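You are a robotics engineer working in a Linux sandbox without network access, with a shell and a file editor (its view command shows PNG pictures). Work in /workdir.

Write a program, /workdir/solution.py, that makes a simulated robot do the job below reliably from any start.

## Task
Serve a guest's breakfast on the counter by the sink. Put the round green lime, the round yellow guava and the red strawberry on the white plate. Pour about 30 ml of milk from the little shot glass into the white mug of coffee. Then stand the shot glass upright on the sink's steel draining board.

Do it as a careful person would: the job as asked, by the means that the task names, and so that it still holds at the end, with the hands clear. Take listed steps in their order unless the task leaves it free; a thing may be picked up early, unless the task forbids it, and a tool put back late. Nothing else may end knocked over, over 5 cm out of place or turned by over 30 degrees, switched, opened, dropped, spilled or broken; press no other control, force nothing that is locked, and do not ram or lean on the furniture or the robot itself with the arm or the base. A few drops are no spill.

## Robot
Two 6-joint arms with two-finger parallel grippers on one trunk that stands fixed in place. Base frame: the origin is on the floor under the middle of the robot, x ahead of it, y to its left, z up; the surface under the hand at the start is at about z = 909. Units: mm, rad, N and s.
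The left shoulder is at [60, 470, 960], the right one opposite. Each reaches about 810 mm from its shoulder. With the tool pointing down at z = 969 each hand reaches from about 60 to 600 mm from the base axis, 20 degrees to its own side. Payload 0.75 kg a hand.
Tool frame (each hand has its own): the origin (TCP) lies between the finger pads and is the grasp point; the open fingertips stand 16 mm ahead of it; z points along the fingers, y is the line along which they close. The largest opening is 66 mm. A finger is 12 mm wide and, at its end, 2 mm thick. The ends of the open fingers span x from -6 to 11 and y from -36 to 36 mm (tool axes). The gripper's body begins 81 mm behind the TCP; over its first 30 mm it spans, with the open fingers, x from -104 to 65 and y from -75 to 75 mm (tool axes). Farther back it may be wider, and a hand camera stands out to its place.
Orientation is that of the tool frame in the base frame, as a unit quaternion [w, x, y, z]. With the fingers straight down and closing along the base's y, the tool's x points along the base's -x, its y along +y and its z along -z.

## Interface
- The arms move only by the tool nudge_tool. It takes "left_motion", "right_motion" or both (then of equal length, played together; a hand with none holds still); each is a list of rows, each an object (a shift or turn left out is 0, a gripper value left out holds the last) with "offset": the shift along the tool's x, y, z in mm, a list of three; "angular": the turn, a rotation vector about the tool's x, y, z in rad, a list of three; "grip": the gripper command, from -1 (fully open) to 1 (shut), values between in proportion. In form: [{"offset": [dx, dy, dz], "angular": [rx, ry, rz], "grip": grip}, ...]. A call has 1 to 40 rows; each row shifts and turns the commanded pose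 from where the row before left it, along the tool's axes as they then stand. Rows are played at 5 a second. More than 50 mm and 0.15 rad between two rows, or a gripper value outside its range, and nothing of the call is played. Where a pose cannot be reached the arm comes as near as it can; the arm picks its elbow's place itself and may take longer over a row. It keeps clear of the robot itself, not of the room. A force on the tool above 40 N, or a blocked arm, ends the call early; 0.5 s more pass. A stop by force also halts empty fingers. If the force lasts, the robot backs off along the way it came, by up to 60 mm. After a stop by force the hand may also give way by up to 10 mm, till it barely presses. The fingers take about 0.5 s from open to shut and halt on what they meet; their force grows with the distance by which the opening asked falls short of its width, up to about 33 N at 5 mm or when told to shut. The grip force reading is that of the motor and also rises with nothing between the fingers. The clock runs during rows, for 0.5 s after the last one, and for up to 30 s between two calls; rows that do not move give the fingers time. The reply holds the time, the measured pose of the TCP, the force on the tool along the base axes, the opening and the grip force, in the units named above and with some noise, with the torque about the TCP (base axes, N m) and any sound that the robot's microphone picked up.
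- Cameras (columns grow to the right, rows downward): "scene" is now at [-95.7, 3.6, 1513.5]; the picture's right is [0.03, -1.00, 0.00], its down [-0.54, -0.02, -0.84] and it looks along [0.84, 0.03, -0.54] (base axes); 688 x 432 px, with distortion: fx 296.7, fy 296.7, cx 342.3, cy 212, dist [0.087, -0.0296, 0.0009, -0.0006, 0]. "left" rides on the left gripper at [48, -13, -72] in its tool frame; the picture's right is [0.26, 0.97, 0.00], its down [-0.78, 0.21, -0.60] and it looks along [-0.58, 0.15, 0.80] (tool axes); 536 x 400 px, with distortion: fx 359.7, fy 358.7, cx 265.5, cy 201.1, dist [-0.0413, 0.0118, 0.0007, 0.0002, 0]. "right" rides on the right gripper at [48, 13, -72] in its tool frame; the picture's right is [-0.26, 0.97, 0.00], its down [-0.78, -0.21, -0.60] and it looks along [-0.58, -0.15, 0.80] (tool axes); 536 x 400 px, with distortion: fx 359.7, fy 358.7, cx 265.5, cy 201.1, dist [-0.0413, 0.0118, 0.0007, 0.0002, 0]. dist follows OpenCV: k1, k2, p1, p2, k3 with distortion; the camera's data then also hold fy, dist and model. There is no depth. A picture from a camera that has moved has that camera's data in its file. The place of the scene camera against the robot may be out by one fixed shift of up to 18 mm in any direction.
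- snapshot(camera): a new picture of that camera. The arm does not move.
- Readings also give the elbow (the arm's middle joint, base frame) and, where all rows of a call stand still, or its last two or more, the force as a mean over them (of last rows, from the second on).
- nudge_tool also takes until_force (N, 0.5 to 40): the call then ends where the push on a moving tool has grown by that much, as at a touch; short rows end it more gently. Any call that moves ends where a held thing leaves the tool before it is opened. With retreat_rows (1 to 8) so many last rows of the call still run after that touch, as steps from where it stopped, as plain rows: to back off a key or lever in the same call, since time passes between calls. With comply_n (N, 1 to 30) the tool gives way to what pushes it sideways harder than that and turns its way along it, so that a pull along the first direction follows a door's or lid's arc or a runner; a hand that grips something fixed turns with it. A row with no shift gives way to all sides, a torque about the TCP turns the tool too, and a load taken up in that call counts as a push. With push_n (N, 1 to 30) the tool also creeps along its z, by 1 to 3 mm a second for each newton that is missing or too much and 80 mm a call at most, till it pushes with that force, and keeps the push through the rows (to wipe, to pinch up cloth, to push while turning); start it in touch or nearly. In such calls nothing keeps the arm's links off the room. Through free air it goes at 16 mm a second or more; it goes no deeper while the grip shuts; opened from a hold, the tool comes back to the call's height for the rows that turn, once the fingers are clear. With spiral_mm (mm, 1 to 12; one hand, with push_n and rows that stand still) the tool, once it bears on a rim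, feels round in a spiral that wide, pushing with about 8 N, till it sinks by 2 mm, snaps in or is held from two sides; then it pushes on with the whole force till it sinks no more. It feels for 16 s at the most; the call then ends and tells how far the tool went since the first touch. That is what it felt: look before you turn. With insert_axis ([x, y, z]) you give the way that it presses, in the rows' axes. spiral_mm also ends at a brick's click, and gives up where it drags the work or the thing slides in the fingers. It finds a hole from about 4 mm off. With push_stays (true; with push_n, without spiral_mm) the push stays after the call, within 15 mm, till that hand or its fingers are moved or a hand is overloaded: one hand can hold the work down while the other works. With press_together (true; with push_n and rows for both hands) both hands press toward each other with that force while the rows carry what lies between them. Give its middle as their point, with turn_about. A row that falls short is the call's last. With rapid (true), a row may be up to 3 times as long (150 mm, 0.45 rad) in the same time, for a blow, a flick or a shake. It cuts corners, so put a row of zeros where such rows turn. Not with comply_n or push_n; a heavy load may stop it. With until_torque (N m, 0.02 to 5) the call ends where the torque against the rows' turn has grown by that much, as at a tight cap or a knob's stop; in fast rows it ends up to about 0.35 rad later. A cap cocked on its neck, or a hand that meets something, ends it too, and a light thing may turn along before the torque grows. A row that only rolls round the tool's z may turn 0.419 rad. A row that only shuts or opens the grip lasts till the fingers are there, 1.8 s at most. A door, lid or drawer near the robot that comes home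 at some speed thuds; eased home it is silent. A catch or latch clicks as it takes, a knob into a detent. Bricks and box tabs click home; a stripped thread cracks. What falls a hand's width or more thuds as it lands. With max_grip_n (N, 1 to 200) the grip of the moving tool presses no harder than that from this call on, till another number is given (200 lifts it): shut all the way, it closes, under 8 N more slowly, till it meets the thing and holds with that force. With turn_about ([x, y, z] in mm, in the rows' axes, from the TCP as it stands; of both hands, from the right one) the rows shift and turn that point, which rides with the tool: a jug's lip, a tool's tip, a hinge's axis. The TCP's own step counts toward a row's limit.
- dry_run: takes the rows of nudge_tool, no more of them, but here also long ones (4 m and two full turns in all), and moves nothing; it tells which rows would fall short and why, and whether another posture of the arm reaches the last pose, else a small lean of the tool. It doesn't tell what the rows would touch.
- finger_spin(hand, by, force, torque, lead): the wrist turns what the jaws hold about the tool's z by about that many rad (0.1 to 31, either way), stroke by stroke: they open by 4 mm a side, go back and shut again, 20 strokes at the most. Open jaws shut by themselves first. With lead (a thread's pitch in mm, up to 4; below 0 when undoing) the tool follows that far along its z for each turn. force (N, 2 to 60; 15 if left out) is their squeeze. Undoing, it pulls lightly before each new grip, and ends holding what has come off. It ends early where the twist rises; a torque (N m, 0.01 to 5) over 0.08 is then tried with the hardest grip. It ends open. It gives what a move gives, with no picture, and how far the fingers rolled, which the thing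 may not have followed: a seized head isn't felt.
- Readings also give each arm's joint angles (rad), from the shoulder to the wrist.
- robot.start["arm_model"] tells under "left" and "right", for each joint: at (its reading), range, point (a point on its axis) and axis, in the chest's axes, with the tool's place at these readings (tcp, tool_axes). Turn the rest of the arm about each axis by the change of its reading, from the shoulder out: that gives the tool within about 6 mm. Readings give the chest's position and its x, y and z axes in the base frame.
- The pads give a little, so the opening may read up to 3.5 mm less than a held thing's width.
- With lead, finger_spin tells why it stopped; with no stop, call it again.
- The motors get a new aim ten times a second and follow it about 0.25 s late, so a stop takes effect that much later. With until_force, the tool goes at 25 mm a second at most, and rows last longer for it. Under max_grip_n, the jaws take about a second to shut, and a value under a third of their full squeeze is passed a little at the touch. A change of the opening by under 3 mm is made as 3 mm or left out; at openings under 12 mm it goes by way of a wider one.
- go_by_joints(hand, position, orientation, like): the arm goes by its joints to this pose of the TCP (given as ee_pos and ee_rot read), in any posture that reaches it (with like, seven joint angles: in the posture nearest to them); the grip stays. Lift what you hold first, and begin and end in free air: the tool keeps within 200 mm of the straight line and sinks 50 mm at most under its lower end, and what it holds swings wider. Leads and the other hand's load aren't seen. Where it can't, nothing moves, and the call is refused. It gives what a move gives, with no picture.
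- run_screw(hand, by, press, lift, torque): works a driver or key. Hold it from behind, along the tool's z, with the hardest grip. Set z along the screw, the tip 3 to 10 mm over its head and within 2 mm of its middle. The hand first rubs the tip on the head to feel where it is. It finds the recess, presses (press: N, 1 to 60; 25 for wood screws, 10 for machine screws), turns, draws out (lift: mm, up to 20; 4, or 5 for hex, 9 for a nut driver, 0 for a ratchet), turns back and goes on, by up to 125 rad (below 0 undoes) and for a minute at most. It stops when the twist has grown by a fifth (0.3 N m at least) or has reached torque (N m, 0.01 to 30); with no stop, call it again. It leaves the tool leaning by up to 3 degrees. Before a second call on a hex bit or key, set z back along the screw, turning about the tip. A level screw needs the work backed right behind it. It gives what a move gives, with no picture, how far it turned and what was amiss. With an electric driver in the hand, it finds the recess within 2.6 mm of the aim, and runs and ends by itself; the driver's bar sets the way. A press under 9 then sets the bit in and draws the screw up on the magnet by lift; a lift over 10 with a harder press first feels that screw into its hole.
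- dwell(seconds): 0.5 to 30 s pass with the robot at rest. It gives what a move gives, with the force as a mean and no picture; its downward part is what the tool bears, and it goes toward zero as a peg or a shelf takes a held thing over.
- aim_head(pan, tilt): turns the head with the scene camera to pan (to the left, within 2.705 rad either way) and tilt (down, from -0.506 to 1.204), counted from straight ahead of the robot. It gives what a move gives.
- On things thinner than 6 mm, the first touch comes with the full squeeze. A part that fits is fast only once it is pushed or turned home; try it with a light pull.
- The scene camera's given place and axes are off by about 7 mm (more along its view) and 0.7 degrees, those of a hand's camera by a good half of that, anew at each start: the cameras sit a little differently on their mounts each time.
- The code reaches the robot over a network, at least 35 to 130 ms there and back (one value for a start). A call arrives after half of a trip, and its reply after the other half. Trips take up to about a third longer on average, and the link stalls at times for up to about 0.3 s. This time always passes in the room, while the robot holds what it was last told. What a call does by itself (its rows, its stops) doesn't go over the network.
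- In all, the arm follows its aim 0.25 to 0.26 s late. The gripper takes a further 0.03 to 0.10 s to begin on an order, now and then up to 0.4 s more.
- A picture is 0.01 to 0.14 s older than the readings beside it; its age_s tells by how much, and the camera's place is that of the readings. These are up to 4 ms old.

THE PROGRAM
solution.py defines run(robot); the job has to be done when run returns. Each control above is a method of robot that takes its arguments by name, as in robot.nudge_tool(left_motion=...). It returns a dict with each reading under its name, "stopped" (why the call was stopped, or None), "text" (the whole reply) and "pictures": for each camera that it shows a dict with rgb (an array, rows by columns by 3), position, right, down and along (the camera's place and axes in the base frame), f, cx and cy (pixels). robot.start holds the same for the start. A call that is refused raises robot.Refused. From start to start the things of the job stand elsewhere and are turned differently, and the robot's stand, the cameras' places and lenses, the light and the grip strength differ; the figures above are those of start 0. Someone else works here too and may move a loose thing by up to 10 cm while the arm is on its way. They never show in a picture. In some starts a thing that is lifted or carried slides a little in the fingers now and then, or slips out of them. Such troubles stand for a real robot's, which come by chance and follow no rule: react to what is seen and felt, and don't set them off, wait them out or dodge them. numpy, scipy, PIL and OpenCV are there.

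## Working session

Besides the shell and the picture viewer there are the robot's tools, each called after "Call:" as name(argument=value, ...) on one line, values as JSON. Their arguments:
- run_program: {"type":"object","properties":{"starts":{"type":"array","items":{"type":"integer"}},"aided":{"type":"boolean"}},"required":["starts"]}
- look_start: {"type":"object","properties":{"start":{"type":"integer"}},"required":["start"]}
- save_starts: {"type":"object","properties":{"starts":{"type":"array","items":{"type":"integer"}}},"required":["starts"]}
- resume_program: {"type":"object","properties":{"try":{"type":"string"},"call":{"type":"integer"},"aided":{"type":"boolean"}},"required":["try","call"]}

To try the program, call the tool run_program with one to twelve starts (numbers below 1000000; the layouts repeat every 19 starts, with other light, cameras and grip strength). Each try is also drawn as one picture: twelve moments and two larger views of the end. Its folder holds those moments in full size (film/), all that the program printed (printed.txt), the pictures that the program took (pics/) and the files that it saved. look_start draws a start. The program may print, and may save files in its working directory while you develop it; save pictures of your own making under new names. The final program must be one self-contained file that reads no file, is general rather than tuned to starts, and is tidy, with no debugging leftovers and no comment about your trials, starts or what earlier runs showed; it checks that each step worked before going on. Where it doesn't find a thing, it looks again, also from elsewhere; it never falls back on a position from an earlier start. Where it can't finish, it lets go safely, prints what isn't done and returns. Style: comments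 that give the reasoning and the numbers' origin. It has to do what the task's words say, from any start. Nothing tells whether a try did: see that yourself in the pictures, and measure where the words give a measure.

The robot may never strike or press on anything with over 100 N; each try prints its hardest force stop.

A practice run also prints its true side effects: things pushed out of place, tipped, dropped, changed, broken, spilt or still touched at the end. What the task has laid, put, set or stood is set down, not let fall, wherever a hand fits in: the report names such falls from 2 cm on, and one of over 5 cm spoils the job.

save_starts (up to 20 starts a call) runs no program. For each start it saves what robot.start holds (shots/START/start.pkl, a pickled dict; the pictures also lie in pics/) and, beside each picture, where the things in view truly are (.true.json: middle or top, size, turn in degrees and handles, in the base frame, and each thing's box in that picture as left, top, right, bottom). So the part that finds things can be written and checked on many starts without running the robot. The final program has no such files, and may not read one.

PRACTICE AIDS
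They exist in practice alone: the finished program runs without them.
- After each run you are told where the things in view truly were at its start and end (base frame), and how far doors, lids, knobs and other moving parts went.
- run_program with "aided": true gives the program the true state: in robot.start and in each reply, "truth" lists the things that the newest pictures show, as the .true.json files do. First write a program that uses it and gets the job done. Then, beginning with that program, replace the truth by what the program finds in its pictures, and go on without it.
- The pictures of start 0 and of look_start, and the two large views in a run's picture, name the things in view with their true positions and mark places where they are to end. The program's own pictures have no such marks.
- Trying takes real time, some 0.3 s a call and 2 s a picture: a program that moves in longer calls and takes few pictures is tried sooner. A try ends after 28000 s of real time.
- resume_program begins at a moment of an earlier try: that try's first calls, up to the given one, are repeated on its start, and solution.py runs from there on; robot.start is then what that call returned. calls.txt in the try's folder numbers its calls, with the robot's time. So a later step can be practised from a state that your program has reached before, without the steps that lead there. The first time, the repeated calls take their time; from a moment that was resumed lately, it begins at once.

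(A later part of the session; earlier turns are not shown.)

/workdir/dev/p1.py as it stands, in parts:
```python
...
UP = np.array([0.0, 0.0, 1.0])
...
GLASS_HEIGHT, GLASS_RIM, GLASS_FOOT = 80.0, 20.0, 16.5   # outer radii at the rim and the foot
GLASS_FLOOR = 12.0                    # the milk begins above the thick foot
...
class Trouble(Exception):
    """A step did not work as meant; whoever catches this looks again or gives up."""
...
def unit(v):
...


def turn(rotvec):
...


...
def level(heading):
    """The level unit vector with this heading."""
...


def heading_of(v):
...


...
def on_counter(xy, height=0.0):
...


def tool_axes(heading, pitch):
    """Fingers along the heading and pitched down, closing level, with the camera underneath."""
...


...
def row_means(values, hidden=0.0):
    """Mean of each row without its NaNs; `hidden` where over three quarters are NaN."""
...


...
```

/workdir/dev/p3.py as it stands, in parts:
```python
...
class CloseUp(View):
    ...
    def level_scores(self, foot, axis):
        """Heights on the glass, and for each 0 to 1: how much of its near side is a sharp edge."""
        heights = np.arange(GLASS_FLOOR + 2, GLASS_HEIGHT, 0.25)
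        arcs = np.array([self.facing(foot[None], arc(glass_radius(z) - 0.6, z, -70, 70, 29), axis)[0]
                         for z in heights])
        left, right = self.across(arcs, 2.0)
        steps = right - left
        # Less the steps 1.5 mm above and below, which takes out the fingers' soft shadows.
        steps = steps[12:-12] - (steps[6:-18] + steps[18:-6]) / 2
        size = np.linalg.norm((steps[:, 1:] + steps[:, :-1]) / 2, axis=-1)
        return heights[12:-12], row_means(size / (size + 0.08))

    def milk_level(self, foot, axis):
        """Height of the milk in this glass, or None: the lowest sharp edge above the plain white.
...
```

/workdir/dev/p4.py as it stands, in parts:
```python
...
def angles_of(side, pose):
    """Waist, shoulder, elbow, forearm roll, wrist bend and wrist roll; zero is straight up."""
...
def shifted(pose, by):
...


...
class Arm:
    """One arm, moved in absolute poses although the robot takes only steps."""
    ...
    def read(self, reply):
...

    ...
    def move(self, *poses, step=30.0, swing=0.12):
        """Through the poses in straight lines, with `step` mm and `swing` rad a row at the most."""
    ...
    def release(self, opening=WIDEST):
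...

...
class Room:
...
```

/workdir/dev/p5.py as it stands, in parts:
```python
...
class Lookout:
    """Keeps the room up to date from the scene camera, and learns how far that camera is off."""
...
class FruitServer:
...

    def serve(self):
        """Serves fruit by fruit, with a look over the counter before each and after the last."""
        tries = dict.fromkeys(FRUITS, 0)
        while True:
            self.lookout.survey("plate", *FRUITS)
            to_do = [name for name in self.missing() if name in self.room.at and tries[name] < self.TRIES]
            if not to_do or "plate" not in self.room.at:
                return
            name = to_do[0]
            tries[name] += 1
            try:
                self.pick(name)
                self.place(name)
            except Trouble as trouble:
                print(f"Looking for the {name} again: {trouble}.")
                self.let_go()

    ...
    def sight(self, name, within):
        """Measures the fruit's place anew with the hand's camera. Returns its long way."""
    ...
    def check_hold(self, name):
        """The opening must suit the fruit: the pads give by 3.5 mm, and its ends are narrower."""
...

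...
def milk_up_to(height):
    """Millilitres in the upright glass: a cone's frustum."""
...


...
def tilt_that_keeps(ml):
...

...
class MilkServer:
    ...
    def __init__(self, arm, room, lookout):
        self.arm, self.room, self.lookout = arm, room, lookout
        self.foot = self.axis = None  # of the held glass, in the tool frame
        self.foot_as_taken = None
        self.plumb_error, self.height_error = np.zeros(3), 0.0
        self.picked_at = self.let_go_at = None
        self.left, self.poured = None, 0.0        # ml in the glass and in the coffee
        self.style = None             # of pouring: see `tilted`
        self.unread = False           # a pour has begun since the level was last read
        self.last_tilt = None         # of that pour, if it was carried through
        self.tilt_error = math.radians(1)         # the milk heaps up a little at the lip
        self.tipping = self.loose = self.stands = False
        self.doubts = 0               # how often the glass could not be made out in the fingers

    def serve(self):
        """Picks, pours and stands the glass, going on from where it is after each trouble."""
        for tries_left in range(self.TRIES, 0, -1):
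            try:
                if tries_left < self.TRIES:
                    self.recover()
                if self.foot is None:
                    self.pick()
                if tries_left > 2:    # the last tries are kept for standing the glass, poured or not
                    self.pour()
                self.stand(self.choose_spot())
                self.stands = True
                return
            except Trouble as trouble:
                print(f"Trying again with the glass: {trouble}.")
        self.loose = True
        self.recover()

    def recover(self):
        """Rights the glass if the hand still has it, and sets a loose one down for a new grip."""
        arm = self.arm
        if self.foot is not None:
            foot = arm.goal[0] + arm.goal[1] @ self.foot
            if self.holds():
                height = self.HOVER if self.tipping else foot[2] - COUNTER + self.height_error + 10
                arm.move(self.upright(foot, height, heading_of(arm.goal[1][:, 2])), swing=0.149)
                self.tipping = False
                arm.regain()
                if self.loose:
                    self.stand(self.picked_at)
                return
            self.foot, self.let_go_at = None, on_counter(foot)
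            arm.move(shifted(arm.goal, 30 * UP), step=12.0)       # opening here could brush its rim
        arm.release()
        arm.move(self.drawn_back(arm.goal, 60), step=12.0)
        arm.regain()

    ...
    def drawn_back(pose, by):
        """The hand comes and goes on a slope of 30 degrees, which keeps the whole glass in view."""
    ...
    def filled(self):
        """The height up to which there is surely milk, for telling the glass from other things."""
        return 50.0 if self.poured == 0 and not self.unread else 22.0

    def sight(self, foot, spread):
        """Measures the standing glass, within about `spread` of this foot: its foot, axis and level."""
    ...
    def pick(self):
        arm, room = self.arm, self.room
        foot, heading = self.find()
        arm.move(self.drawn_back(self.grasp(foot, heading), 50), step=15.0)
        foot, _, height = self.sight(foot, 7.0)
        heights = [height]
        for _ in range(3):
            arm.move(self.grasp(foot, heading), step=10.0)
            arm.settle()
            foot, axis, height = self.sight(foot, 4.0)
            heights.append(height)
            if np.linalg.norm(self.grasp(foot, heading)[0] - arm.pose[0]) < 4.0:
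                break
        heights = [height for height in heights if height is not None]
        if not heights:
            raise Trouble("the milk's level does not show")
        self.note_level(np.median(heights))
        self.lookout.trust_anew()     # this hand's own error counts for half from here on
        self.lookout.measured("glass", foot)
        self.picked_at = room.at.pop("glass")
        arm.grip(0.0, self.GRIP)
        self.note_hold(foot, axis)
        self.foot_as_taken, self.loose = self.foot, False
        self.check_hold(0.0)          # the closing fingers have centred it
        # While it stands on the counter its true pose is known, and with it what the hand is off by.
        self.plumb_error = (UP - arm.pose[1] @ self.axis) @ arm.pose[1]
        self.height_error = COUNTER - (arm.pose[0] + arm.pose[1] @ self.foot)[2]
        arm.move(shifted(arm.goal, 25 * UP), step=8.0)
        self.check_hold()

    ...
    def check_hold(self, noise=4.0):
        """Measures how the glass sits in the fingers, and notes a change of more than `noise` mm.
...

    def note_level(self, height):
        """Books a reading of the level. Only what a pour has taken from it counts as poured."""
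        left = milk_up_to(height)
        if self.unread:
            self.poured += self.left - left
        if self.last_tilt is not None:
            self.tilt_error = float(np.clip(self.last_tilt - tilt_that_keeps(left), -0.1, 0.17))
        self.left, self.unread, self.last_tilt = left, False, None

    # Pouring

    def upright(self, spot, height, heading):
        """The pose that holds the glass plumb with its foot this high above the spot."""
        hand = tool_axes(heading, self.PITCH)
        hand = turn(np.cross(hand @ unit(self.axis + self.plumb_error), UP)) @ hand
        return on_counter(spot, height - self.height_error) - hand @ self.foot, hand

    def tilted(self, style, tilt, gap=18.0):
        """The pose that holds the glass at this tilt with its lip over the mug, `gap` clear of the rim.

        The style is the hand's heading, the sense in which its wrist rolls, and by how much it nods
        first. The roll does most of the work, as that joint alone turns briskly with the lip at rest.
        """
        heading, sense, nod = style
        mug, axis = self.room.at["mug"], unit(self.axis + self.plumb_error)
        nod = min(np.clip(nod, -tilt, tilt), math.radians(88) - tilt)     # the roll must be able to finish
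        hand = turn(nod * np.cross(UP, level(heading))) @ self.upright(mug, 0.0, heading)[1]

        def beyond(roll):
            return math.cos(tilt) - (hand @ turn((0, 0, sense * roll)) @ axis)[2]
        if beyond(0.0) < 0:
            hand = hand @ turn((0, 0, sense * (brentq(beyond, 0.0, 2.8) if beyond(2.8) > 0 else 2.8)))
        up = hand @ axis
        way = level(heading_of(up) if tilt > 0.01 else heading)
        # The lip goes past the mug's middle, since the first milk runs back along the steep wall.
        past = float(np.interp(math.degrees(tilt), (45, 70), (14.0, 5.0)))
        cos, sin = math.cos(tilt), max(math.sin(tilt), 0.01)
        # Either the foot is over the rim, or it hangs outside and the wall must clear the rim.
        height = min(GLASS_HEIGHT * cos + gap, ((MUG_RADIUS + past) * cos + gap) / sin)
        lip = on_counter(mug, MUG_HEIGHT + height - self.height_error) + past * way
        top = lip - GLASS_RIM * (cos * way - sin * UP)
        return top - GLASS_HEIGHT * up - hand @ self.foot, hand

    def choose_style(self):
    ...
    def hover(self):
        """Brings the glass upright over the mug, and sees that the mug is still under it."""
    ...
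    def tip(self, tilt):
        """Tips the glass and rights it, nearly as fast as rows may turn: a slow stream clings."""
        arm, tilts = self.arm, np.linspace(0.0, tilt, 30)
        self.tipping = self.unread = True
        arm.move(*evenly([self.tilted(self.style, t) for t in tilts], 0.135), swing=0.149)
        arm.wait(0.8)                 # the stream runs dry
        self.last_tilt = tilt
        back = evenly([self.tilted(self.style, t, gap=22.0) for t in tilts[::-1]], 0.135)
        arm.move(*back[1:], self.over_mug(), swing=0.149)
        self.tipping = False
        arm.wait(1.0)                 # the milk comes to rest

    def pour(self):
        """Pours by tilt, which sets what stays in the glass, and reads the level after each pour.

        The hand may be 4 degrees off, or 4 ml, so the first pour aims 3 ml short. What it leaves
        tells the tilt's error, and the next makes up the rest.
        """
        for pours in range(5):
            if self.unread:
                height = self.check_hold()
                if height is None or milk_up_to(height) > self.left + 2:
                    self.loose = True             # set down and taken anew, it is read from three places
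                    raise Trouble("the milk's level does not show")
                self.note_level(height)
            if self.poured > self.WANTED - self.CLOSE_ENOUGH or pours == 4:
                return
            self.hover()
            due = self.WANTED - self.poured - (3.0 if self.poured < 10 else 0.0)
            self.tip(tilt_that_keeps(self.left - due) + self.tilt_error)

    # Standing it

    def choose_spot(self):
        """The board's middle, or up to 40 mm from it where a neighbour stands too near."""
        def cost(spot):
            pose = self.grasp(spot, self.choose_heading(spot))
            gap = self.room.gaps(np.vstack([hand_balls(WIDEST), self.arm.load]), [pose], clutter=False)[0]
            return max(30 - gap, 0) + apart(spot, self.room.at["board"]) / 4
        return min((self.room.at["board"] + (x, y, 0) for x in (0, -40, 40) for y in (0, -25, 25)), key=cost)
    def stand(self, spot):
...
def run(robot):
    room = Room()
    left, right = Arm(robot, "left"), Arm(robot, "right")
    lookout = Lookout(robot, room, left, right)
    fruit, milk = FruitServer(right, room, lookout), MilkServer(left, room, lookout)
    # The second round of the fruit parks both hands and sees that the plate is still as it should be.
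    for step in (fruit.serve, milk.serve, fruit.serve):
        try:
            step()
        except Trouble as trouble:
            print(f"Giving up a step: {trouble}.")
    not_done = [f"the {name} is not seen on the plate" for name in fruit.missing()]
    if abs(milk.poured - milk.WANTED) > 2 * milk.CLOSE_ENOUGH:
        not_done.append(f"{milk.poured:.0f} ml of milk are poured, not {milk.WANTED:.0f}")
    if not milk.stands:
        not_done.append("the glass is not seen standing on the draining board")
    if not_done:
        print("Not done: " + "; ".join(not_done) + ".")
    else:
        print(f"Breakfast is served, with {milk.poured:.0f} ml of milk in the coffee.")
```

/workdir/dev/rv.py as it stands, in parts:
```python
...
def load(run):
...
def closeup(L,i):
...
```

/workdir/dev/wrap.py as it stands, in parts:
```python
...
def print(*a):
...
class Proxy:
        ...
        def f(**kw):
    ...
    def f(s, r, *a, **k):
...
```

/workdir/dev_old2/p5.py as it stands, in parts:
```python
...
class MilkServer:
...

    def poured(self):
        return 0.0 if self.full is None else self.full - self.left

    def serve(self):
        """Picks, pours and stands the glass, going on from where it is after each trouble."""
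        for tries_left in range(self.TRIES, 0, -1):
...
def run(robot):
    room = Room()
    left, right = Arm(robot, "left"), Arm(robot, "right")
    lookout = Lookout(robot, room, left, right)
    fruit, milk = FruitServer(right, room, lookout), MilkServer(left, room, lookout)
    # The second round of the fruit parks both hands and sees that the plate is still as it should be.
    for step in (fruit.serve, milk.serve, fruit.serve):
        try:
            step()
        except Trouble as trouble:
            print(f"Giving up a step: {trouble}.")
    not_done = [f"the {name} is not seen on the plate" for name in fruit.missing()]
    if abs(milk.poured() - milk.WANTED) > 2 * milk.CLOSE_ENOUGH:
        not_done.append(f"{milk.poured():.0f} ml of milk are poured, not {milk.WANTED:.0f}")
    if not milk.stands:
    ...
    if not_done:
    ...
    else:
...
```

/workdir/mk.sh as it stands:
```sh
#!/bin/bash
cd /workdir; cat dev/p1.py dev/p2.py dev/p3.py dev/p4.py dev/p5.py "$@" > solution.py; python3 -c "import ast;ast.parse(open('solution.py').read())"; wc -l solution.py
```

View /workdir/pics/a.png

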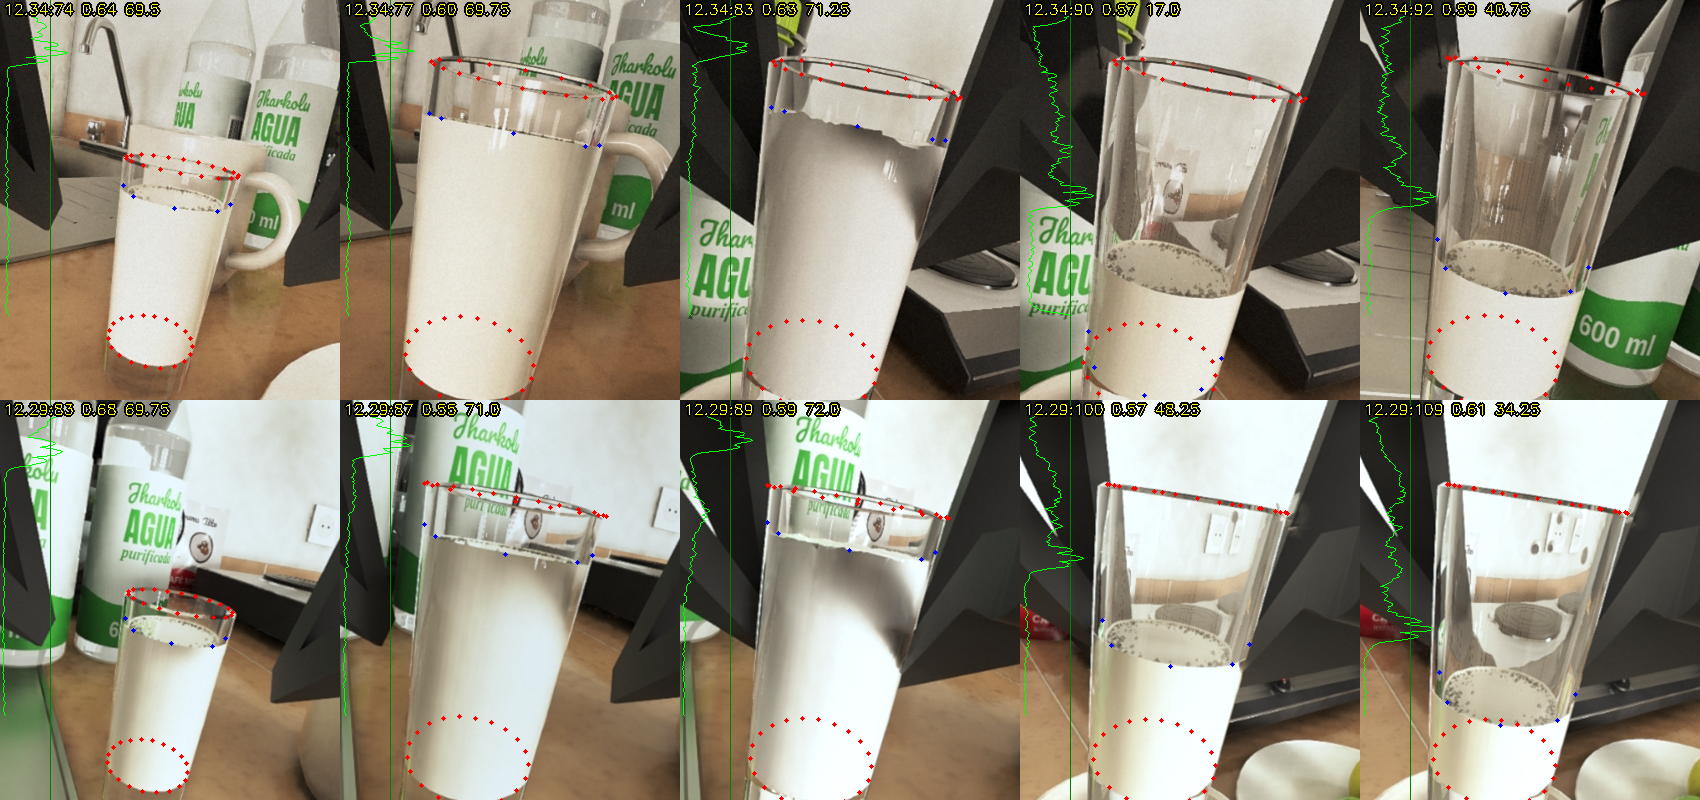

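```bash
cd /workdir; cat > dev/ttilt.py <<'EOF'
exec(open('dev/rv.py').read())
for run in sys.argv[1:]:
    L,F=load(run); G=[f for f in F if f['kind']=='glass']
    gi=[i for i,e in enumerate(L) if e['name']=='nudge_tool' and e['kw'].get('max_grip_n')==20]
    if not gi: continue
    gi=gi[0]; pre=[f for f in G if f['call']<gi]; post=[f for f in G if f['call']>gi]; f0=post[0]
    held=[f for f in post if L[f['call']]['arms']['left']['opening']<45]
    head=lambda H: heading_of(H[:,2])
    def inhead(f): a=f['result'][1]; h=head(f['hand']); return np.degrees([a@level(h),a@np.cross(UP,level(h))]).round(1)
    def intool(f): a=f['result'][1]@f['hand']@tool_axes(0,math.pi/4).T; return np.degrees(a[:2]).round(1)
    print(run,'standing',*[inhead(f) for f in pre+[f0]],'| tool',*[intool(f) for f in held])
    ax=f0['result'][1]@f0['hand']; up0=f0['result'][1]; pe=(UP-up0)@f0['hand']
    for i,e in enumerate(L):
        if e['name']=='dwell' and e['kw']['seconds']==0.8:
            H=e['arms']['left']['pose'][1]; up=turn((head(H)-head(f0['hand']))*UP)@up0
            lev=[f['result'] for f in F if f['kind']=='milk_level' and f['call']>i][:2]; true=L[i+1]['truth'].get('tilt')
            print('   tool model %.1f base model %.1f none %.1f true %s'%tuple([math.degrees(math.acos(c)) for c in ((H@unit(ax+pe))[2],H@ax@up,(H@ax)[2])]+[true]),'levels',lev,'->tilt',[round(math.degrees(tilt_that_keeps(milk_up_to(l))),1) for l in lev if l], 'roll %.0f'%math.degrees(angles_of('left',e['arms']['left']['pose'])[5]))
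EOF
python3 dev/ttilt.py 8.6 8.7 8.8 12.29 12.30 12.31 12.34
```

```text
8.6 standing [1.2 0.4] [-1.8 -0.5] [2.1 0. ] [-0.  0.] [0.6 0.4] | tool [0.6 0.4] [1.9 0.9] [1.1 1.7] [1.1 1.6] [0.7 1.7] [-1.2  0.3]
   tool model 70.8 base model 71.6 none 70.9 true 72 levels [35.75, 36.25] ->tilt [70.7, 70.4] roll 109
   tool model 73.5 base model 74.4 none 73.6 true 75 levels [30.75, 32.5] ->tilt [73.5, 72.5] roll 114
8.7 standing [-1.1 -2.2] [-6.2 -3. ] [-1.6 -2.9] [-2.8 -2.1] | tool [-2.8 -1.8] [-1.3 -2.1] [-1.4 -0.6] [-0.7 -1. ] [-1.3 -2.7] [-2.2 -0.8]
   tool model 71.9 base model 67.3 none 70.8 true 70 levels [40.0, 40.0] ->tilt [68.2, 68.2] roll 125
   tool model 77.4 base model 72.3 none 75.8 true 75 levels [30.0, 30.25] ->tilt [73.9, 73.8] roll 139
8.8 standing [-6.  -2.7] [-2.2 -3.9] [ 1.  -3.9] [-2.4 -3.1] [-3.  -2.6] | tool [-2.7 -2.8] [-3.8 -4.3] [-2.9 -4.7] [-4.1 -4.1] [-3.6 -3.8] [-4.2 -2.5]
   tool model 71.5 base model 67.7 none 71.7 true 69 levels [43.25, 43.5] ->tilt [66.3, 66.1] roll 109
   tool model 78.9 base model 74.6 none 78.5 true 76 levels [29.0, 29.0] ->tilt [74.5, 74.5] roll 123
12.29 standing [-5.  -0.6] [-1.5 -0.2] [-3.1  0.4] [-7.5 -1. ] [-7.7 -1.1] | tool [-7.4 -0.9] [-8.5 -1.1] [-5.9 -0.7] [-6.8  0.3] [-6.8  0.3] [-6.9  0.3] [-6.7 -0.1] [-6.8 -0.7]
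   tool model 71.5 base model 59.2 none 66.1 true 65 levels [48.25, 48.25] ->tilt [62.9, 62.9] roll 123
   tool model 81.8 base model 67.2 none 74.8 true 74 levels [34.25, 34.75] ->tilt [71.5, 71.2] roll 152
12.30 standing [-2.2  0.4] [-2.1  0.7] [-3.4  0.2] [-3.5 -0.4] | tool [-3.4 -0.5] [-3.1 -0.7] [-3.3 -0.3] [-3.2 -0.4] [-3.3 -0.5] [-2.7 -0.7] [-4.1 -0.6] [-4.2 -0.6]
   tool model 71.2 base model 65.6 none 68.6 true 69 levels [43.5, 43.75] ->tilt [66.1, 66.0] roll 122
   tool model 79.0 base model 72.6 none 76.0 true 76 levels [30.5, 32.0] ->tilt [73.6, 72.8] roll 143
12.31 standing [ 1.1 -3.1] [-0.3 -0.7] [-1.7 -2. ] [-1.8 -1.5] | tool [-1.7 -1.5] [-2.  -1.6] [-2.  -1.8] [-1.8 -1.8] [-1.9 -1.7] [-2.  -1.7] [-0.8 -2.5] [-0.3 -2.6]
   tool model 71.6 base model 68.8 none 69.3 true 71 levels [39.5, 39.5] ->tilt [68.5, 68.5] roll -123
   tool model 77.3 base model 74.2 none 75.0 true 76 levels [28.25, 28.25] ->tilt [74.9, 74.9] roll -137
12.34 standing [-2.3  0.2] [-3.1 -0.2] [-4.  -0.7] [-4.2 -1.2] | tool [-4.3 -1.5] [-4.5 -1.9] [-4.  -0.8] [-3.9 -1.4] [-7.  -0.8]
   tool model 71.6 base model 65.0 none 67.5 true 71 levels [17.0, 40.75] ->tilt [82.1, 67.8] roll -124
```

```bash
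cd /workdir; python3 dev/tcall.py 8.5 left 68 80; cat runs/009_start5/printed.txt runs/010_start5/printed.txt runs/011_start5/printed.txt; ls runs/009_start5/pics runs/009_start5/film | head -60
```

```text
68 nudge_ 7 {} t83.8 [369.5, 92.2, 955.8] goal [370.  93. 957.] F [-9.1, 8.3, 1.0] op 66.1 gf 0.0 
69 snapshot {'camera': 'left'}
70 nudge_ 1 {} t84.9 [370.6, 90.7, 957.8] goal [371.  91. 959.] F [-8.4, 9.1, -0.6] op 66.1 gf 0.0 
71 nudge_ 1 {} t85.6 [371.6, 91.5, 957.5] goal [371.  91. 959.] F [-5.1, 4.9, -0.1] op 66.1 gf 0.2 
72 snapshot {'camera': 'left'}
73 nudge_ 1 {'max_grip_n': 20} t87.9 [373.3, 91.7, 958.7] goal [371.  91. 959.] F [-2.9, 3.1, 0.2] op 31.9 gf 18.7 
74 snapshot {'camera': 'left'}
75 nudge_ 4 {} t89.5 [372.4, 92.6, 984.4] goal [371.  91. 984.] F [-0.1, -1.1, -10.2] op 31.9 gf 18.3 
76 nudge_ 15 {} t92.1 [371.8, 92.6, 1047.2] goal [ 366.  -11. 1072.] F [2.5, -1.0, 2.0] op 0.0 gf 16.1 stopped in row 5 (left hand): the held thing left the tool; the commanded pose is now the measured one
t: 92.1
left_ee_pos: [371.8, 92.6, 1047.2]
left_ee_rot: [0.348, 0.391, 0.837, -0.16]
left_ft_force: [2.5, -1.0, 2.0]
left_ft_torque: [0.25, 0.28, -0.02]
left_opening: 0.0
left_grip_force: 16.1
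left_joint angles: [0.887, -0.007, 0.0, 1.82, -0.026, 0.543, 0.028]
left_elbow: [95.9, 425.8, 1259.9]
right_ee_pos: [301.4, -469.2, 1162.3]
right_ee_rot: [0.003, 0.001, 1.0, -0.001]
right_ft_force: [-0.4, -0.3, -1.6]
right_ft_torque: [0.03, -0.27, 0.01]
right_opening: 65.8
right_grip_force: 0.0
right_joint angles: [0.005, -0.337, 0.0, 1.571, -0.002, 1.902, 0.005]
right_elbow: [17.0, -470.0, 1263.0]
left joints allow a turn about the tool's z of: [2.967, -2.967]
chest position: [-0.0, -0.1, 960.0]
chest axes: [[1.0, 0.0, 0.0], [0.0, 1.0, 0.0], [0.0, 0.0, 1.0]]
head pan, tilt: [-0.002, 0.75]
stopped in row 5 (left hand): the held thing left the tool; the commanded pose is now the measured one
[[-0.0, -0.0, 15.0], [-0.0, -0.0, 15.0], [-0.0, -0.0, 15.0], [-0.0, -0.0, 15.0], [-0.0, -0.0, 15.0], [-0.0, -0.0, 15.0], [1.0, -17.0, -20.0], [-0.0, -13.0, -0.0], [-0.0, -13.0, -0.0], [-0.0, -13.0, -0.0], [0.0, -13.0, -0.0], [0.0, -13.0, -0.0], [1.0, -13.0, -0.0], [1.0, -13.0, -0.0], [0.0, 0.0, 0.0]]
77 nudge_ 1 {'max_grip_n': 200} t93.2 [371.7, 92.6, 1047.1] goal [ 372.   93. 1047.] F [-0.3, 1.0, -0.3] op 66.1 gf 0.1 
78 nudge_ 6 {} t95.0 [337.1, 133.5, 1085.7] goal [ 338.  132. 1077.] F [9.8, -10.5, 3.0] op 66.1 gf 0.1 
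79 go_by_ 0 {'hand': 'left'} t95.9 [336.7, 132.9, 1074.9] goal [ 338.  132. 1077.] F [-3.0, 3.2, 0.5] op 66.1 gf 0.0 
31.9 33.0
87.7 [372.5, 91.8, 971.5] 31.9 33.0 None
88.7 [372.8, 91.6, 1001.4] 33.3 0.0 None
90.0 [373.2, 91.3, 1007.5] 0.0 25.6 stopped in row 1 (left hand): the held thing left the tool; the commanded pose is now the measured one
  glass [362.0, 85.0, 963.0] tilt 0 [923.0, 1003.0]
87.7 [372.4, 91.7, 971.6] 31.9 33.0 None
  glass [363.0, 85.0, 977.0] tilt 2 [936.0, 1018.0]
88.7 [372.7, 91.8, 1001.2] 31.9 33.1 None
  glass [364.0, 86.0, 1007.0] tilt 2 [966.0, 1048.0]
  glass [364.0, 86.0, 1007.0] tilt 2 [966.0, 1048.0]
  glass [364.0, 86.0, 1007.0] tilt 2 [966.0, 1048.0]
  glass [364.0, 86.0, 1007.0] tilt 2 [966.0, 1048.0]
  glass [364.0, 86.0, 1007.0] tilt 2 [966.0, 1048.0]
  glass [364.0, 86.0, 1007.0] tilt 2 [966.0, 1048.0]
  glass [364.0, 86.0, 1007.0] tilt 2 [966.0, 1048.0]
  glass [364.0, 86.0, 1007.0] tilt 2 [966.0, 1048.0]
[373.9, 88.7, 972.1]
91.9 [372.1, 91.0, 995.1] 32.8 18.2 None
  glass [360.0, 87.0, 967.0] tilt 11 [923.0, 1012.0]
93.7 [373.7, 90.0, 1084.9] 33.0 17.2 None
  glass [363.0, 88.0, 1057.0] tilt 11 [1013.0, 1102.0]
96.4 [373.8, 89.9, 1086.8] 32.8 17.3 None
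  glass [363.0, 87.0, 1059.0] tilt 11 [1014.0, 1104.0]
  glass [363.0, 87.0, 1060.0] tilt 11 [1015.0, 1105.0]
runs/009_start5/film:
00_0s.png
01_7s.png
02_20s.png
03_26s.png
04_37s.png
05_44s.png
06_57s.png
07_62s.png
08_73s.png
09_80s.png
10_90s.png
11_90s.png

runs/009_start5/pics:
088_left.json
088_left.png
090_left.json
090_left.png
092_left.json
092_left.png
094_left.json
094_left.png
097_left.json
097_left.png
```

```bash
cd /workdir; cat > dev/e6.py <<'EOF'
import numpy as np
from scipy.spatial.transform import Rotation
DZ = 10.0
def show(o):
    for t in o.get("truth") or []:
        if t["name"] == "shot glass": return f'glass {t["centre"]} tilt {t["tilt"]}'
def run(robot):
    w, x, y, z = robot.nudge_tool(left_motion=[{}])["left_ee_rot"]; H = Rotation.from_quat((x, y, z, w)).as_matrix()
    up = lambda d, n: robot.nudge_tool(left_motion=[{"offset": (np.array([0, 0, d]) @ H).tolist()}] * n)
    up(DZ + 12, 1); up(-12, 1)
    o = robot.nudge_tool(left_motion=[{"grip": 1}], max_grip_n=20); z0 = o["left_ee_pos"][2]
    robot.snapshot(camera="left")
    for d, n in ((9., 4), (15., 6), (0., 10)):
        o = up(d, n)
        print(round(o["left_ee_pos"][2] - z0), o["left_opening"], o["left_grip_force"], (o["stopped"] or "")[:16], show(robot.snapshot(camera="left")))
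        if o["stopped"]: break
    robot.dwell(seconds=1.0); print(show(robot.snapshot(camera="scene")))
EOF
cp dev/e6.py solution.py
```

```text
(no output)
```

Call:
resume_program(try="008_start5", call=73, aided=true)

```text
start 5: the program ran to its end; ended at 98 s after 13 calls; force stops 0; side effects: shot is still touched; picture: runs/013_start5/film.png
truly, at the start (base frame, mm): strawberry middle [302.0, -498.0, 937.0], turned -27.0 degrees; side plate top [340.0, -200.0, 931.0], turned -90.0 degrees; guava middle [365.0, -381.0, 946.0], turned -19.0 degrees; lime middle [387.0, -448.0, 944.0], turned 89.0 degrees; shot glass middle [361.0, 84.0, 963.0], turned -113.0 degrees; coffee mug middle [379.0, -18.0, 967.0], turned -22.0 degrees; draining board top [410.0, 235.0, 923.0], turned -90.0 degrees; small plate dial middle [472.0, -255.0, 974.0], turned to 0.0 degrees (shut 0.0, open 240.0); large plate dial middle [472.0, -465.0, 974.0], turned to 0.0 degrees (shut 0.0, open 240.0); side plate middle [340.0, -200.0, 935.0], turned -90.0 degrees; lid middle [505.0, 147.0, 1158.0], turned -115.0 degrees; tap spout middle [687.0, 496.0, 1097.0], turned to 0.0 degrees (shut -60.0, open 45.0); hot plate middle [590.0, -350.0, 957.0], turned -90.0 degrees; water bottle middle [505.0, 147.0, 1043.0], turned -115.0 degrees; sponge middle [350.0, -690.0, 939.0]; hot plate plug middle [480.0, -646.0, 940.0], turned 104.0 degrees
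truly, at the end (base frame, mm): strawberry middle [326.0, -212.0, 945.0], turned 39.0 degrees; side plate top [340.0, -200.0, 931.0], turned -90.0 degrees; guava middle [364.0, -221.0, 954.0], turned 45.0 degrees; lime middle [349.0, -162.0, 952.0], turned 86.0 degrees; shot glass middle [363.0, 88.0, 1057.0], turned -111.0 degrees; coffee mug middle [379.0, -18.0, 967.0], turned -22.0 degrees; draining board top [410.0, 235.0, 923.0], turned -90.0 degrees; water bottle middle [512.0, 72.0, 1043.0], turned -85.0 degrees; lid middle [512.0, 72.0, 1158.0], turned -85.0 degrees; water bottle middle [505.0, 147.0, 1043.0], turned -115.0 degrees; large plate dial middle [472.0, -465.0, 974.0], turned to 0.0 degrees (shut 0.0, open 240.0); coffee jug middle [657.0, 49.0, 1013.0], turned -128.0 degrees; sponge middle [350.0, -690.0, 939.0]; side plate middle [340.0, -200.0, 935.0], turned -90.0 degrees; hot plate plug middle [480.0, -646.0, 940.0], turned 104.0 degrees; small plate dial middle [472.0, -255.0, 974.0], turned to 0.0 degrees (shut 0.0, open 240.0)
truly, parts that move: small plate dial turns from 0 (shut) to 240 (open) degrees: 0 at the start, 0 to 0 on the way, 0 at the end; large plate dial turns from 0 (shut) to 240 (open) degrees: 0 at the start, 0 to 0 on the way, 0 at the end; tap spout turns from -60 (shut) to 45 (open) degrees: 0 at the start, 0 to 0 on the way, 0 at the end
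21 32.2 19.5  glass [360.0, 88.0, 966.0] tilt 13
110 32.2 20.3  glass [363.0, 88.0, 1055.0] tilt 12
112 32.2 19.7  glass [363.0, 88.0, 1056.0] tilt 13
glass [363.0, 88.0, 1057.0] tilt 13
```

Call:
resume_program(try="008_start5", call=73, aided=true)

```text
start 5: the program ran to its end; ended at 98 s after 13 calls; force stops 0; side effects: shot is still touched; picture: runs/014_start5/film.png
truly, at the start (base frame, mm): strawberry middle [302.0, -498.0, 937.0], turned -27.0 degrees; side plate top [340.0, -200.0, 931.0], turned -90.0 degrees; guava middle [365.0, -381.0, 946.0], turned -19.0 degrees; lime middle [387.0, -448.0, 944.0], turned 89.0 degrees; shot glass middle [361.0, 84.0, 963.0], turned -113.0 degrees; coffee mug middle [379.0, -18.0, 967.0], turned -22.0 degrees; draining board top [410.0, 235.0, 923.0], turned -90.0 degrees; small plate dial middle [472.0, -255.0, 974.0], turned to 0.0 degrees (shut 0.0, open 240.0); large plate dial middle [472.0, -465.0, 974.0], turned to 0.0 degrees (shut 0.0, open 240.0); side plate middle [340.0, -200.0, 935.0], turned -90.0 degrees; lid middle [505.0, 147.0, 1158.0], turned -115.0 degrees; tap spout middle [687.0, 496.0, 1097.0], turned to 0.0 degrees (shut -60.0, open 45.0); hot plate middle [590.0, -350.0, 957.0], turned -90.0 degrees; water bottle middle [505.0, 147.0, 1043.0], turned -115.0 degrees; sponge middle [350.0, -690.0, 939.0]; hot plate plug middle [480.0, -646.0, 940.0], turned 104.0 degrees
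truly, at the end (base frame, mm): strawberry middle [326.0, -212.0, 945.0], turned 39.0 degrees; side plate top [340.0, -200.0, 931.0], turned -90.0 degrees; guava middle [364.0, -221.0, 954.0], turned 45.0 degrees; lime middle [349.0, -162.0, 952.0], turned 86.0 degrees; shot glass middle [363.0, 87.0, 1077.0], turned -111.0 degrees; coffee mug middle [379.0, -18.0, 967.0], turned -22.0 degrees; draining board top [410.0, 235.0, 923.0], turned -90.0 degrees; water bottle middle [512.0, 72.0, 1043.0], turned -85.0 degrees; lid middle [512.0, 72.0, 1158.0], turned -85.0 degrees; water bottle middle [505.0, 147.0, 1043.0], turned -115.0 degrees; large plate dial middle [472.0, -465.0, 974.0], turned to 0.0 degrees (shut 0.0, open 240.0); coffee jug middle [657.0, 49.0, 1013.0], turned -128.0 degrees; sponge middle [350.0, -690.0, 939.0]; side plate middle [340.0, -200.0, 935.0], turned -90.0 degrees; hot plate plug middle [480.0, -646.0, 940.0], turned 104.0 degrees; small plate dial middle [472.0, -255.0, 974.0], turned to 0.0 degrees (shut 0.0, open 240.0)
truly, parts that move: small plate dial turns from 0 (shut) to 240 (open) degrees: 0 at the start, 0 to 0 on the way, 0 at the end; large plate dial turns from 0 (shut) to 240 (open) degrees: 0 at the start, 0 to 0 on the way, 0 at the end; tap spout turns from -60 (shut) to 45 (open) degrees: 0 at the start, 0 to 0 on the way, 0 at the end
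19 32.2 18.9  glass [361.0, 88.0, 983.0] tilt 2
111 32.2 18.7  glass [363.0, 87.0, 1075.0] tilt 2
113 32.2 18.4  glass [363.0, 87.0, 1076.0] tilt 2
glass [363.0, 87.0, 1077.0] tilt 2
```

```bash
cd /workdir; python3 - <<'EOF'
s=open('dev/p5.py').read()
def rep(a,b):
    global s
    assert s.count(a)==1,(s.count(a),a)
    s=s.replace(a,b)
rep('''        self.left, self.poured = None, 0.0        # ml in the glass and in the coffee
''','''        self.full = self.left = 0.0   # ml in the glass before the first pour, and now
''')
rep('''        self.unread = False           # a pour has begun since the level was last read
        self.last_tilt = None         # of that pour, if it was carried through
        self.tilt_error = math.radians(1)         # the milk heaps up a little at the lip
''','''        self.begun = self.unread = False          # there was a pour; one since the level was read
        self.last_tilt = None         # of that pour, if it was carried through
        self.tilt_error = math.radians(1.7)       # the milk heaps up by about 1 mm behind the lip
''')
rep('''    def serve(self):
        """Picks, pours''','''    def poured(self):
        return self.full - self.left

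    def serve(self):
        """Picks, pours''')
rep('''                self.stand(self.choose_spot())
                self.stands = True
                return
''','''                self.stand(self.choose_spot())
                self.stands = True
                if self.poured() > self.WANTED - 2 * self.CLOSE_ENOUGH or tries_left <= 3:
                    return
                print("Taking the glass again: standing, it shows that too little is poured.")
''')
rep('''            self.foot, self.let_go_at = None, on_counter(foot)
            arm.move(shifted(arm.goal, 30 * UP), step=12.0)       # opening here could brush its rim
        arm.release()
        arm.move(self.drawn_back(arm.goal, 60), step=12.0)
''','''            self.foot, self.let_go_at = None, on_counter(foot)
            arm.move(shifted(arm.goal, 30 * UP), step=12.0)       # opening here could brush its rim
        arm.release()
        arm.move(self.drawn_back(arm.goal, 50), step=12.0)
''')
rep('''50.0 if self.poured == 0 and not self.unread else 22.0''','''22.0 if self.begun else 50.0''')
rep('''        self.foot_as_taken, self.loose = self.foot, False
''','''        self.foot_as_taken, self.loose, self.stands = self.foot, False, False
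''')
i=s.index('    def note_level'); j=s.index('    # Pouring')
s=s[:i]+'''    def error_shown(self, height):
        """By how much the last pour's tilt was less than meant, if it has left this level."""
        return self.last_tilt - tilt_that_keeps(milk_up_to(height))

    def note_level(self, height):
        self.left = milk_up_to(height)
        if not self.begun:
            self.full = self.left
        if self.last_tilt is not None:
            self.tilt_error = float(np.clip(self.error_shown(height), -0.1, 0.17))
        self.unread, self.last_tilt = False, None

'''+s[j:]
rep('''        mug, axis = self.room.at["mug"], unit(self.axis + self.plumb_error)
        nod = min(np.clip(nod, -tilt, tilt), math.radians(88) - tilt)     # the roll must be able to finish
        hand = turn(nod * np.cross(UP, level(heading))) @ self.upright(mug, 0.0, heading)[1]

        def beyond(roll):
            return math.cos(tilt) - (hand @ turn((0, 0, sense * roll)) @ axis)[2]
''','''        mug = self.room.at["mug"]
        hand = self.upright(mug, 0.0, heading)[1]
        # What the hand is off by lies partly before the roll joint and partly behind it: half each.
        axis = unit(self.axis + self.plumb_error / 2)
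        plumb = hand @ axis
        nod = min(np.clip(nod, -tilt, tilt), math.radians(88) - tilt)     # the roll must be able to finish
        hand = turn(nod * np.cross(UP, level(heading))) @ hand

        def beyond(roll):
            return math.cos(tilt) - plumb @ hand @ turn((0, 0, sense * roll)) @ axis
''')
rep('''        up = hand @ axis
''','''        up = turn(np.cross(plumb, UP)) @ hand @ axis
''')
rep('''        top = lip - GLASS_RIM * (cos * way - sin * UP)
        return top - GLASS_HEIGHT * up - hand @ self.foot, hand
''','''        middle = lip - GLASS_RIM * (cos * way - sin * UP) - GLASS_HEIGHT / 2 * up
        return middle - hand @ (self.foot + GLASS_HEIGHT / 2 * self.axis), hand
''')
rep("self.tipping = self.unread = True","self.tipping = self.begun = self.unread = True")
i=s.index('        The hand may be 4 degrees off, or 4 ml'); j=s.index('    # Standing it')
s=s[:i]+'''        The tilt may be 2 degrees off, or 2.5 ml, and too much cannot be taken back, so the first pour
        aims a little short. What it leaves tells the tilt's error, and the next makes up the rest.
        """
        for pours in range(5):
            if self.unread:
                height = self.check_hold()
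                # A level that is 5 degrees' worth from what the tilt lets expect is probably misread.
                if (height is None or self.last_tilt is None
                        or abs(self.error_shown(height) - self.tilt_error) > math.radians(5)):
                    self.loose = True             # set down and taken anew, it is read from two places
                    raise Trouble("the milk's level is in doubt")
                self.note_level(height)
            if self.poured() > self.WANTED - self.CLOSE_ENOUGH or pours == 4:
                return
            self.hover()
            short = 1.5 if self.poured() < 10 else 0.0
            self.tip(tilt_that_keeps(self.full - self.WANTED + short) + self.tilt_error)

'''+s[j:]
rep('''        self.sight(foot, 7.0)

''','''        height = self.sight(foot, 7.0)[2]
        if height is not None and not self.unread:
            self.note_level(height)

''')
s=s.replace('milk.poured','milk.poured()')
open('dev/p5.py','w').write(s)

s=open('dev/p3.py').read()
rep('''        size = np.linalg.norm((steps[:, 1:] + steps[:, :-1]) / 2, axis=-1)
        return heights[12:-12], row_means(size / (size + 0.08))
''','''        heights, size = heights[12:-12], np.linalg.norm((steps[:, 1:] + steps[:, :-1]) / 2, axis=-1)
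        # Near the foot, an edge with the brighter side above it is where the milk begins.
        floor = (heights < GLASS_FLOOR + 10) & (row_means((right - left)[12:-12, :, 0]) < 0)
        return heights, row_means(size / (size + 0.08)) * ~floor
''')
open('dev/p3.py','w').write(s)
EOF
cat > dev/tlev.py <<'EOF'
exec(open('dev/rv.py').read())
for run in sys.argv[1:]:
    L,F=load(run); out=[]
    for f in F:
        if f['kind']!='milk_level': continue
        V=closeup(L,f['call']); lev=V.milk_level(*f['args']); out.append(f"{lev}"+('' if lev==f['result'] else f"(was {f['result']})"))
    print(run,*out)
EOF
python3 dev/tlev.py 12.34 12.29 12.30 12.31 8.6 8.7 8.8
```

```text
12.34 69.5 69.5 69.75 70.0 70.75 71.25 41.0(was 17.0) 40.75 38.25
12.29 70.0 69.75 70.25 71.0 72.0 71.5 71.5 48.25 48.25 34.25 34.75 32.5
12.30 69.25 69.5 69.75 70.5 70.0 70.75 43.5 43.75 30.5 32.0 30.5
12.31 67.75 69.25 69.5 69.5 69.5 69.5 39.5 39.5 28.25 28.25 28.5
8.6 69.25 70.0 69.5 69.75 70.25 71.0 35.75 36.25 30.75 32.5 31.5
8.7 66.5 70.0 69.75 69.75 71.25 40.0 40.0 30.0 30.25 31.0
8.8 69.75 68.25 69.0 69.75 69.75 69.75 43.25 43.5 29.0 29.0 28.5
```

```bash
cd /workdir; sed -n 52,70p runs/008_start5/calls.txt; cat > dev/x_milk.py <<'EOF'

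def _run(robot):
    start = dict(robot._r.dwell(seconds=0.5))
    start["pictures"] = {s: robot._r.snapshot(camera=s)["pictures"][s] for s in ("left", "right")}
    robot.start = start
    room = Room()
    left, right = Arm(robot, "left"), Arm(robot, "right")
    lookout = Lookout(robot, room, left, right)
    milk = MilkServer(left, room, lookout)
    milk.serve()
    print(milk.poured(), milk.stands)
EOF
./mk.sh dev/wrap.py dev/x_milk.py
```

```text
52 63.7 s nudge_tool
53 66.4 s nudge_tool
54 66.5 s snapshot
55 66.7 s snapshot
56 67.8 s nudge_tool
57 68.8 s nudge_tool
58 70.2 s nudge_tool
59 71.1 s nudge_tool
60 73.1 s nudge_tool
61 74.1 s aim_head
62 74.2 s snapshot
63 76.1 s aim_head
64 76.2 s snapshot
65 79.6 s nudge_tool
66 79.6 s snapshot
67 81.4 s nudge_tool
68 81.5 s snapshot
69 83.8 s nudge_tool
70 83.8 s snapshot
1618 solution.py
```

Call:
resume_program(try="008_start5", call=62, aided=true)

```text
start 5: the program ran to its end; ended at 175 s after 89 calls; force stops 0; side effects: shot tipped; spilled 40 ml or g; shot was dropped, not set down; something was spilt; picture: runs/015_start5/film.png
truly, at the start (base frame, mm): strawberry middle [302.0, -498.0, 937.0], turned -27.0 degrees; side plate top [340.0, -200.0, 931.0], turned -90.0 degrees; guava middle [365.0, -381.0, 946.0], turned -19.0 degrees; lime middle [387.0, -448.0, 944.0], turned 89.0 degrees; shot glass middle [361.0, 84.0, 963.0], turned -113.0 degrees; coffee mug middle [379.0, -18.0, 967.0], turned -22.0 degrees; draining board top [410.0, 235.0, 923.0], turned -90.0 degrees; small plate dial middle [472.0, -255.0, 974.0], turned to 0.0 degrees (shut 0.0, open 240.0); large plate dial middle [472.0, -465.0, 974.0], turned to 0.0 degrees (shut 0.0, open 240.0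); side plate middle [340.0, -200.0, 935.0], turned -90.0 degrees; lid middle [505.0, 147.0, 1158.0], turned -115.0 degrees; tap spout middle [687.0, 496.0, 1097.0], turned to 0.0 degrees (shut -60.0, open 45.0); hot plate middle [590.0, -350.0, 957.0], turned -90.0 degrees; water bottle middle [505.0, 147.0, 1043.0], turned -115.0 degrees; sponge middle [350.0, -690.0, 939.0]; hot plate plug middle [480.0, -646.0, 940.0], turned 104.0 degrees
truly, at the end (base frame, mm): strawberry middle [326.0, -212.0, 945.0], turned 39.0 degrees; side plate top [340.0, -200.0, 931.0], turned -90.0 degrees; guava middle [364.0, -221.0, 954.0], turned 45.0 degrees; lime middle [349.0, -162.0, 952.0], turned 86.0 degrees; shot glass middle [368.0, 124.0, 941.0], turned 10.0 degrees; coffee mug middle [379.0, -18.0, 967.0], turned -22.0 degrees; draining board top [410.0, 235.0, 923.0], turned -90.0 degrees; large plate dial middle [472.0, -465.0, 974.0], turned to 0.0 degrees (shut 0.0, open 240.0); sponge middle [350.0, -690.0, 939.0]; hot plate plug middle [480.0, -646.0, 940.0], turned 104.0 degrees; small plate dial middle [472.0, -255.0, 974.0], turned to 0.0 degrees (shut 0.0, open 240.0); side plate middle [340.0, -200.0, 935.0], turned -90.0 degrees; hot plate middle [590.0, -350.0, 957.0], turned -90.0 degrees; lid middle [505.0, 147.0, 1158.0], turned -115.0 degrees; water bottle middle [505.0, 147.0, 1043.0], turned -115.0 degrees; tap spout middle [687.0, 496.0, 1097.0], turned to 0.0 degrees (shut -60.0, open 45.0)
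truly, parts that move: small plate dial turns from 0 (shut) to 240 (open) degrees: 0 at the start, 0 to 0 on the way, 0 at the end; large plate dial turns from 0 (shut) to 240 (open) degrees: 0 at the start, 0 to 0 on the way, 0 at the end; tap spout turns from -60 (shut) to 45 (open) degrees: 0 at the start, 0 to 0 on the way, 0 at the end; cold tap turns from 0 (shut) to 120 (open) degrees: 0 at the start, 0 to 0 on the way, 0 at the end; hot tap turns from 0 (shut) to 120 (open) degrees: 0 at the start, 0 to 0 on the way, 0 at the end
Trying again with the glass: the left arm stopped: stopped in row 5 (left hand): the held thing left the tool; the commanded pose is now the measured one.
Trying again with the glass: it is not where it was.
Trying again with the glass: it is not where it was.
Trying again with the glass: it is not where it was.
Trying again with the glass: the left hand has no free way.
Trying again with the glass: it is not where it was.
Trying again with the glass: it is not where it was.
Trying again with the glass: the left hand has no free way.
0.0 False
```

```bash
cd /workdir; d=$(ls -d runs/* | tail -1); cut -c1-150 $d/notes.txt
```

```text
  4 survey mu [17,3] pl [15,5] gl [25,9] bo [20,8] li [16,1] gu [17,3] st [14,3]
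  6 glass err [6.0,8.3] -12.5 tool [21.7,-16.5,155.0] axis [2.7,-2.3] fit 0.60 tilt 0 level 69.0
  8 glass err [8.6,9.2] -8.6 tool [20.2,2.7,82.8] axis [1.4,-2.1] fit 0.61 tilt 0 level 69.75
 11 glass err [8.3,9.2] -5.8 tool [36.5,-0.0,32.4] axis [0.6,-1.3] fit 0.67 tilt 0 level 69.5
 12 grip left 0 32.8 tcp [373.2,93.1,967.1] off [3.1,0.1,0.5] F [-3.0,6.0,1.0]
 13 glass err [8.3,9.7] -6.2 tool [37.0,-0.1,32.8] axis [0.2,-0.7] fit 0.65 tilt 0 level 70.0
 15 glass err [7.6,9.5] -6.2 tool [36.9,-0.4,32.2] axis [0.7,-0.6] fit 0.64 tilt 0 level 70.0
 16 TEXT stopped in row 5 (left hand): the held thing left the tool; the commanded pose is now the measured one
 16 PRINT Trying again with the glass: the left arm stopped: stopped in row 5 (left hand): the held thing left the tool; the commanded pose is now the
 22 glass err [-16.6,-67.1] 42.2 tool [-21.9,-40.3,162.1] axis [-0.4,6.8] fit 0.33 tilt 87
 22 PRINT Trying again with the glass: it is not where it was.
 31 survey mu [10,4] pl [6,6] gl [319,385] bo [-42,9] li [7,2] gu [7,3] st [5,4]
 33 glass err [273.7,362.7] 5.1 tool [48.7,-18.0,134.3] axis [6.0,0.7] fit 0.34 tilt 87
 33 PRINT Trying again with the glass: it is not where it was.
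 42 survey mu [9,4] pl [6,6] gl [-123,296] bo [-42,9] li [8,2] gu [8,3] st [5,4]
 44 glass err [-126.2,300.0] 28.6 tool [2.3,-0.0,150.0] axis [-1.5,3.8] fit 0.29 tilt 87
 44 PRINT Trying again with the glass: it is not where it was.
 53 survey mu [9,3] pl [6,6] gl [353,-307] bo [-42,9] li [7,2] gu [8,3] st [5,4]
 53 PRINT Trying again with the glass: the left hand has no free way.
 62 survey mu [10,3] pl [6,6] gl [319,383] bo [-42,9] li [8,2] gu [8,3] st [5,4]
 64 glass err [341.1,377.1] 28.4 tool [-21.1,-7.7,169.2] axis [-3.4,-1.3] fit 0.27 tilt 87
 64 PRINT Trying again with the glass: it is not where it was.
 73 survey mu [9,4] pl [6,6] gl [-122,295] bo [-42,9] li [8,2] gu [8,3] st [5,4]
 75 glass err [-79.9,269.7] 37.5 tool [-42.5,13.7,181.9] axis [-7.2,2.3] fit 0.33 tilt 87
 75 PRINT Trying again with the glass: it is not where it was.
 84 survey mu [9,4] pl [6,6] gl [355,-307] bo [-42,9] li [7,2] gu [7,3] st [5,4]
 84 PRINT Trying again with the glass: the left hand has no free way.
 86 PRINT 0.0 False
```

```bash
cd /workdir; cat > dev/e6.py <<'EOF'
import numpy as np
from scipy.spatial.transform import Rotation
DZ, BACK = 10.0, 7.0
def show(o):
    for t in o.get("truth") or []:
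        if t["name"] == "shot glass": return f'glass {t["centre"]} tilt {t["tilt"]}'
def run(robot):
    w, x, y, z = robot.nudge_tool(left_motion=[{}])["left_ee_rot"]; H = Rotation.from_quat((x, y, z, w)).as_matrix()
    f = H[:, 2] * (1, 1, 0); f /= np.linalg.norm(f)
    go = lambda d, n, b=0: robot.nudge_tool(left_motion=[{"offset": ((np.array([0, 0, d]) - b * f) @ H).tolist()}] * n)
    go(DZ + 12, 1, BACK + 12); go(-12, 1, -12)
    o = robot.nudge_tool(left_motion=[{"grip": 1}], max_grip_n=20); z0 = o["left_ee_pos"][2]
    print(o["left_ee_pos"], o["left_opening"], show(robot.snapshot(camera="left")))
    for d, n in ((5., 14), (15., 3)):
        o = go(d, n)
        print(round(o["left_ee_pos"][2] - z0), o["left_opening"], o["left_grip_force"], (o["stopped"] or "")[:16], show(robot.snapshot(camera="left")))
        if o["stopped"]: break
    robot.dwell(seconds=1.0); print(show(robot.snapshot(camera="scene")))
EOF
cp dev/e6.py solution.py
```

```text
(no output)
```

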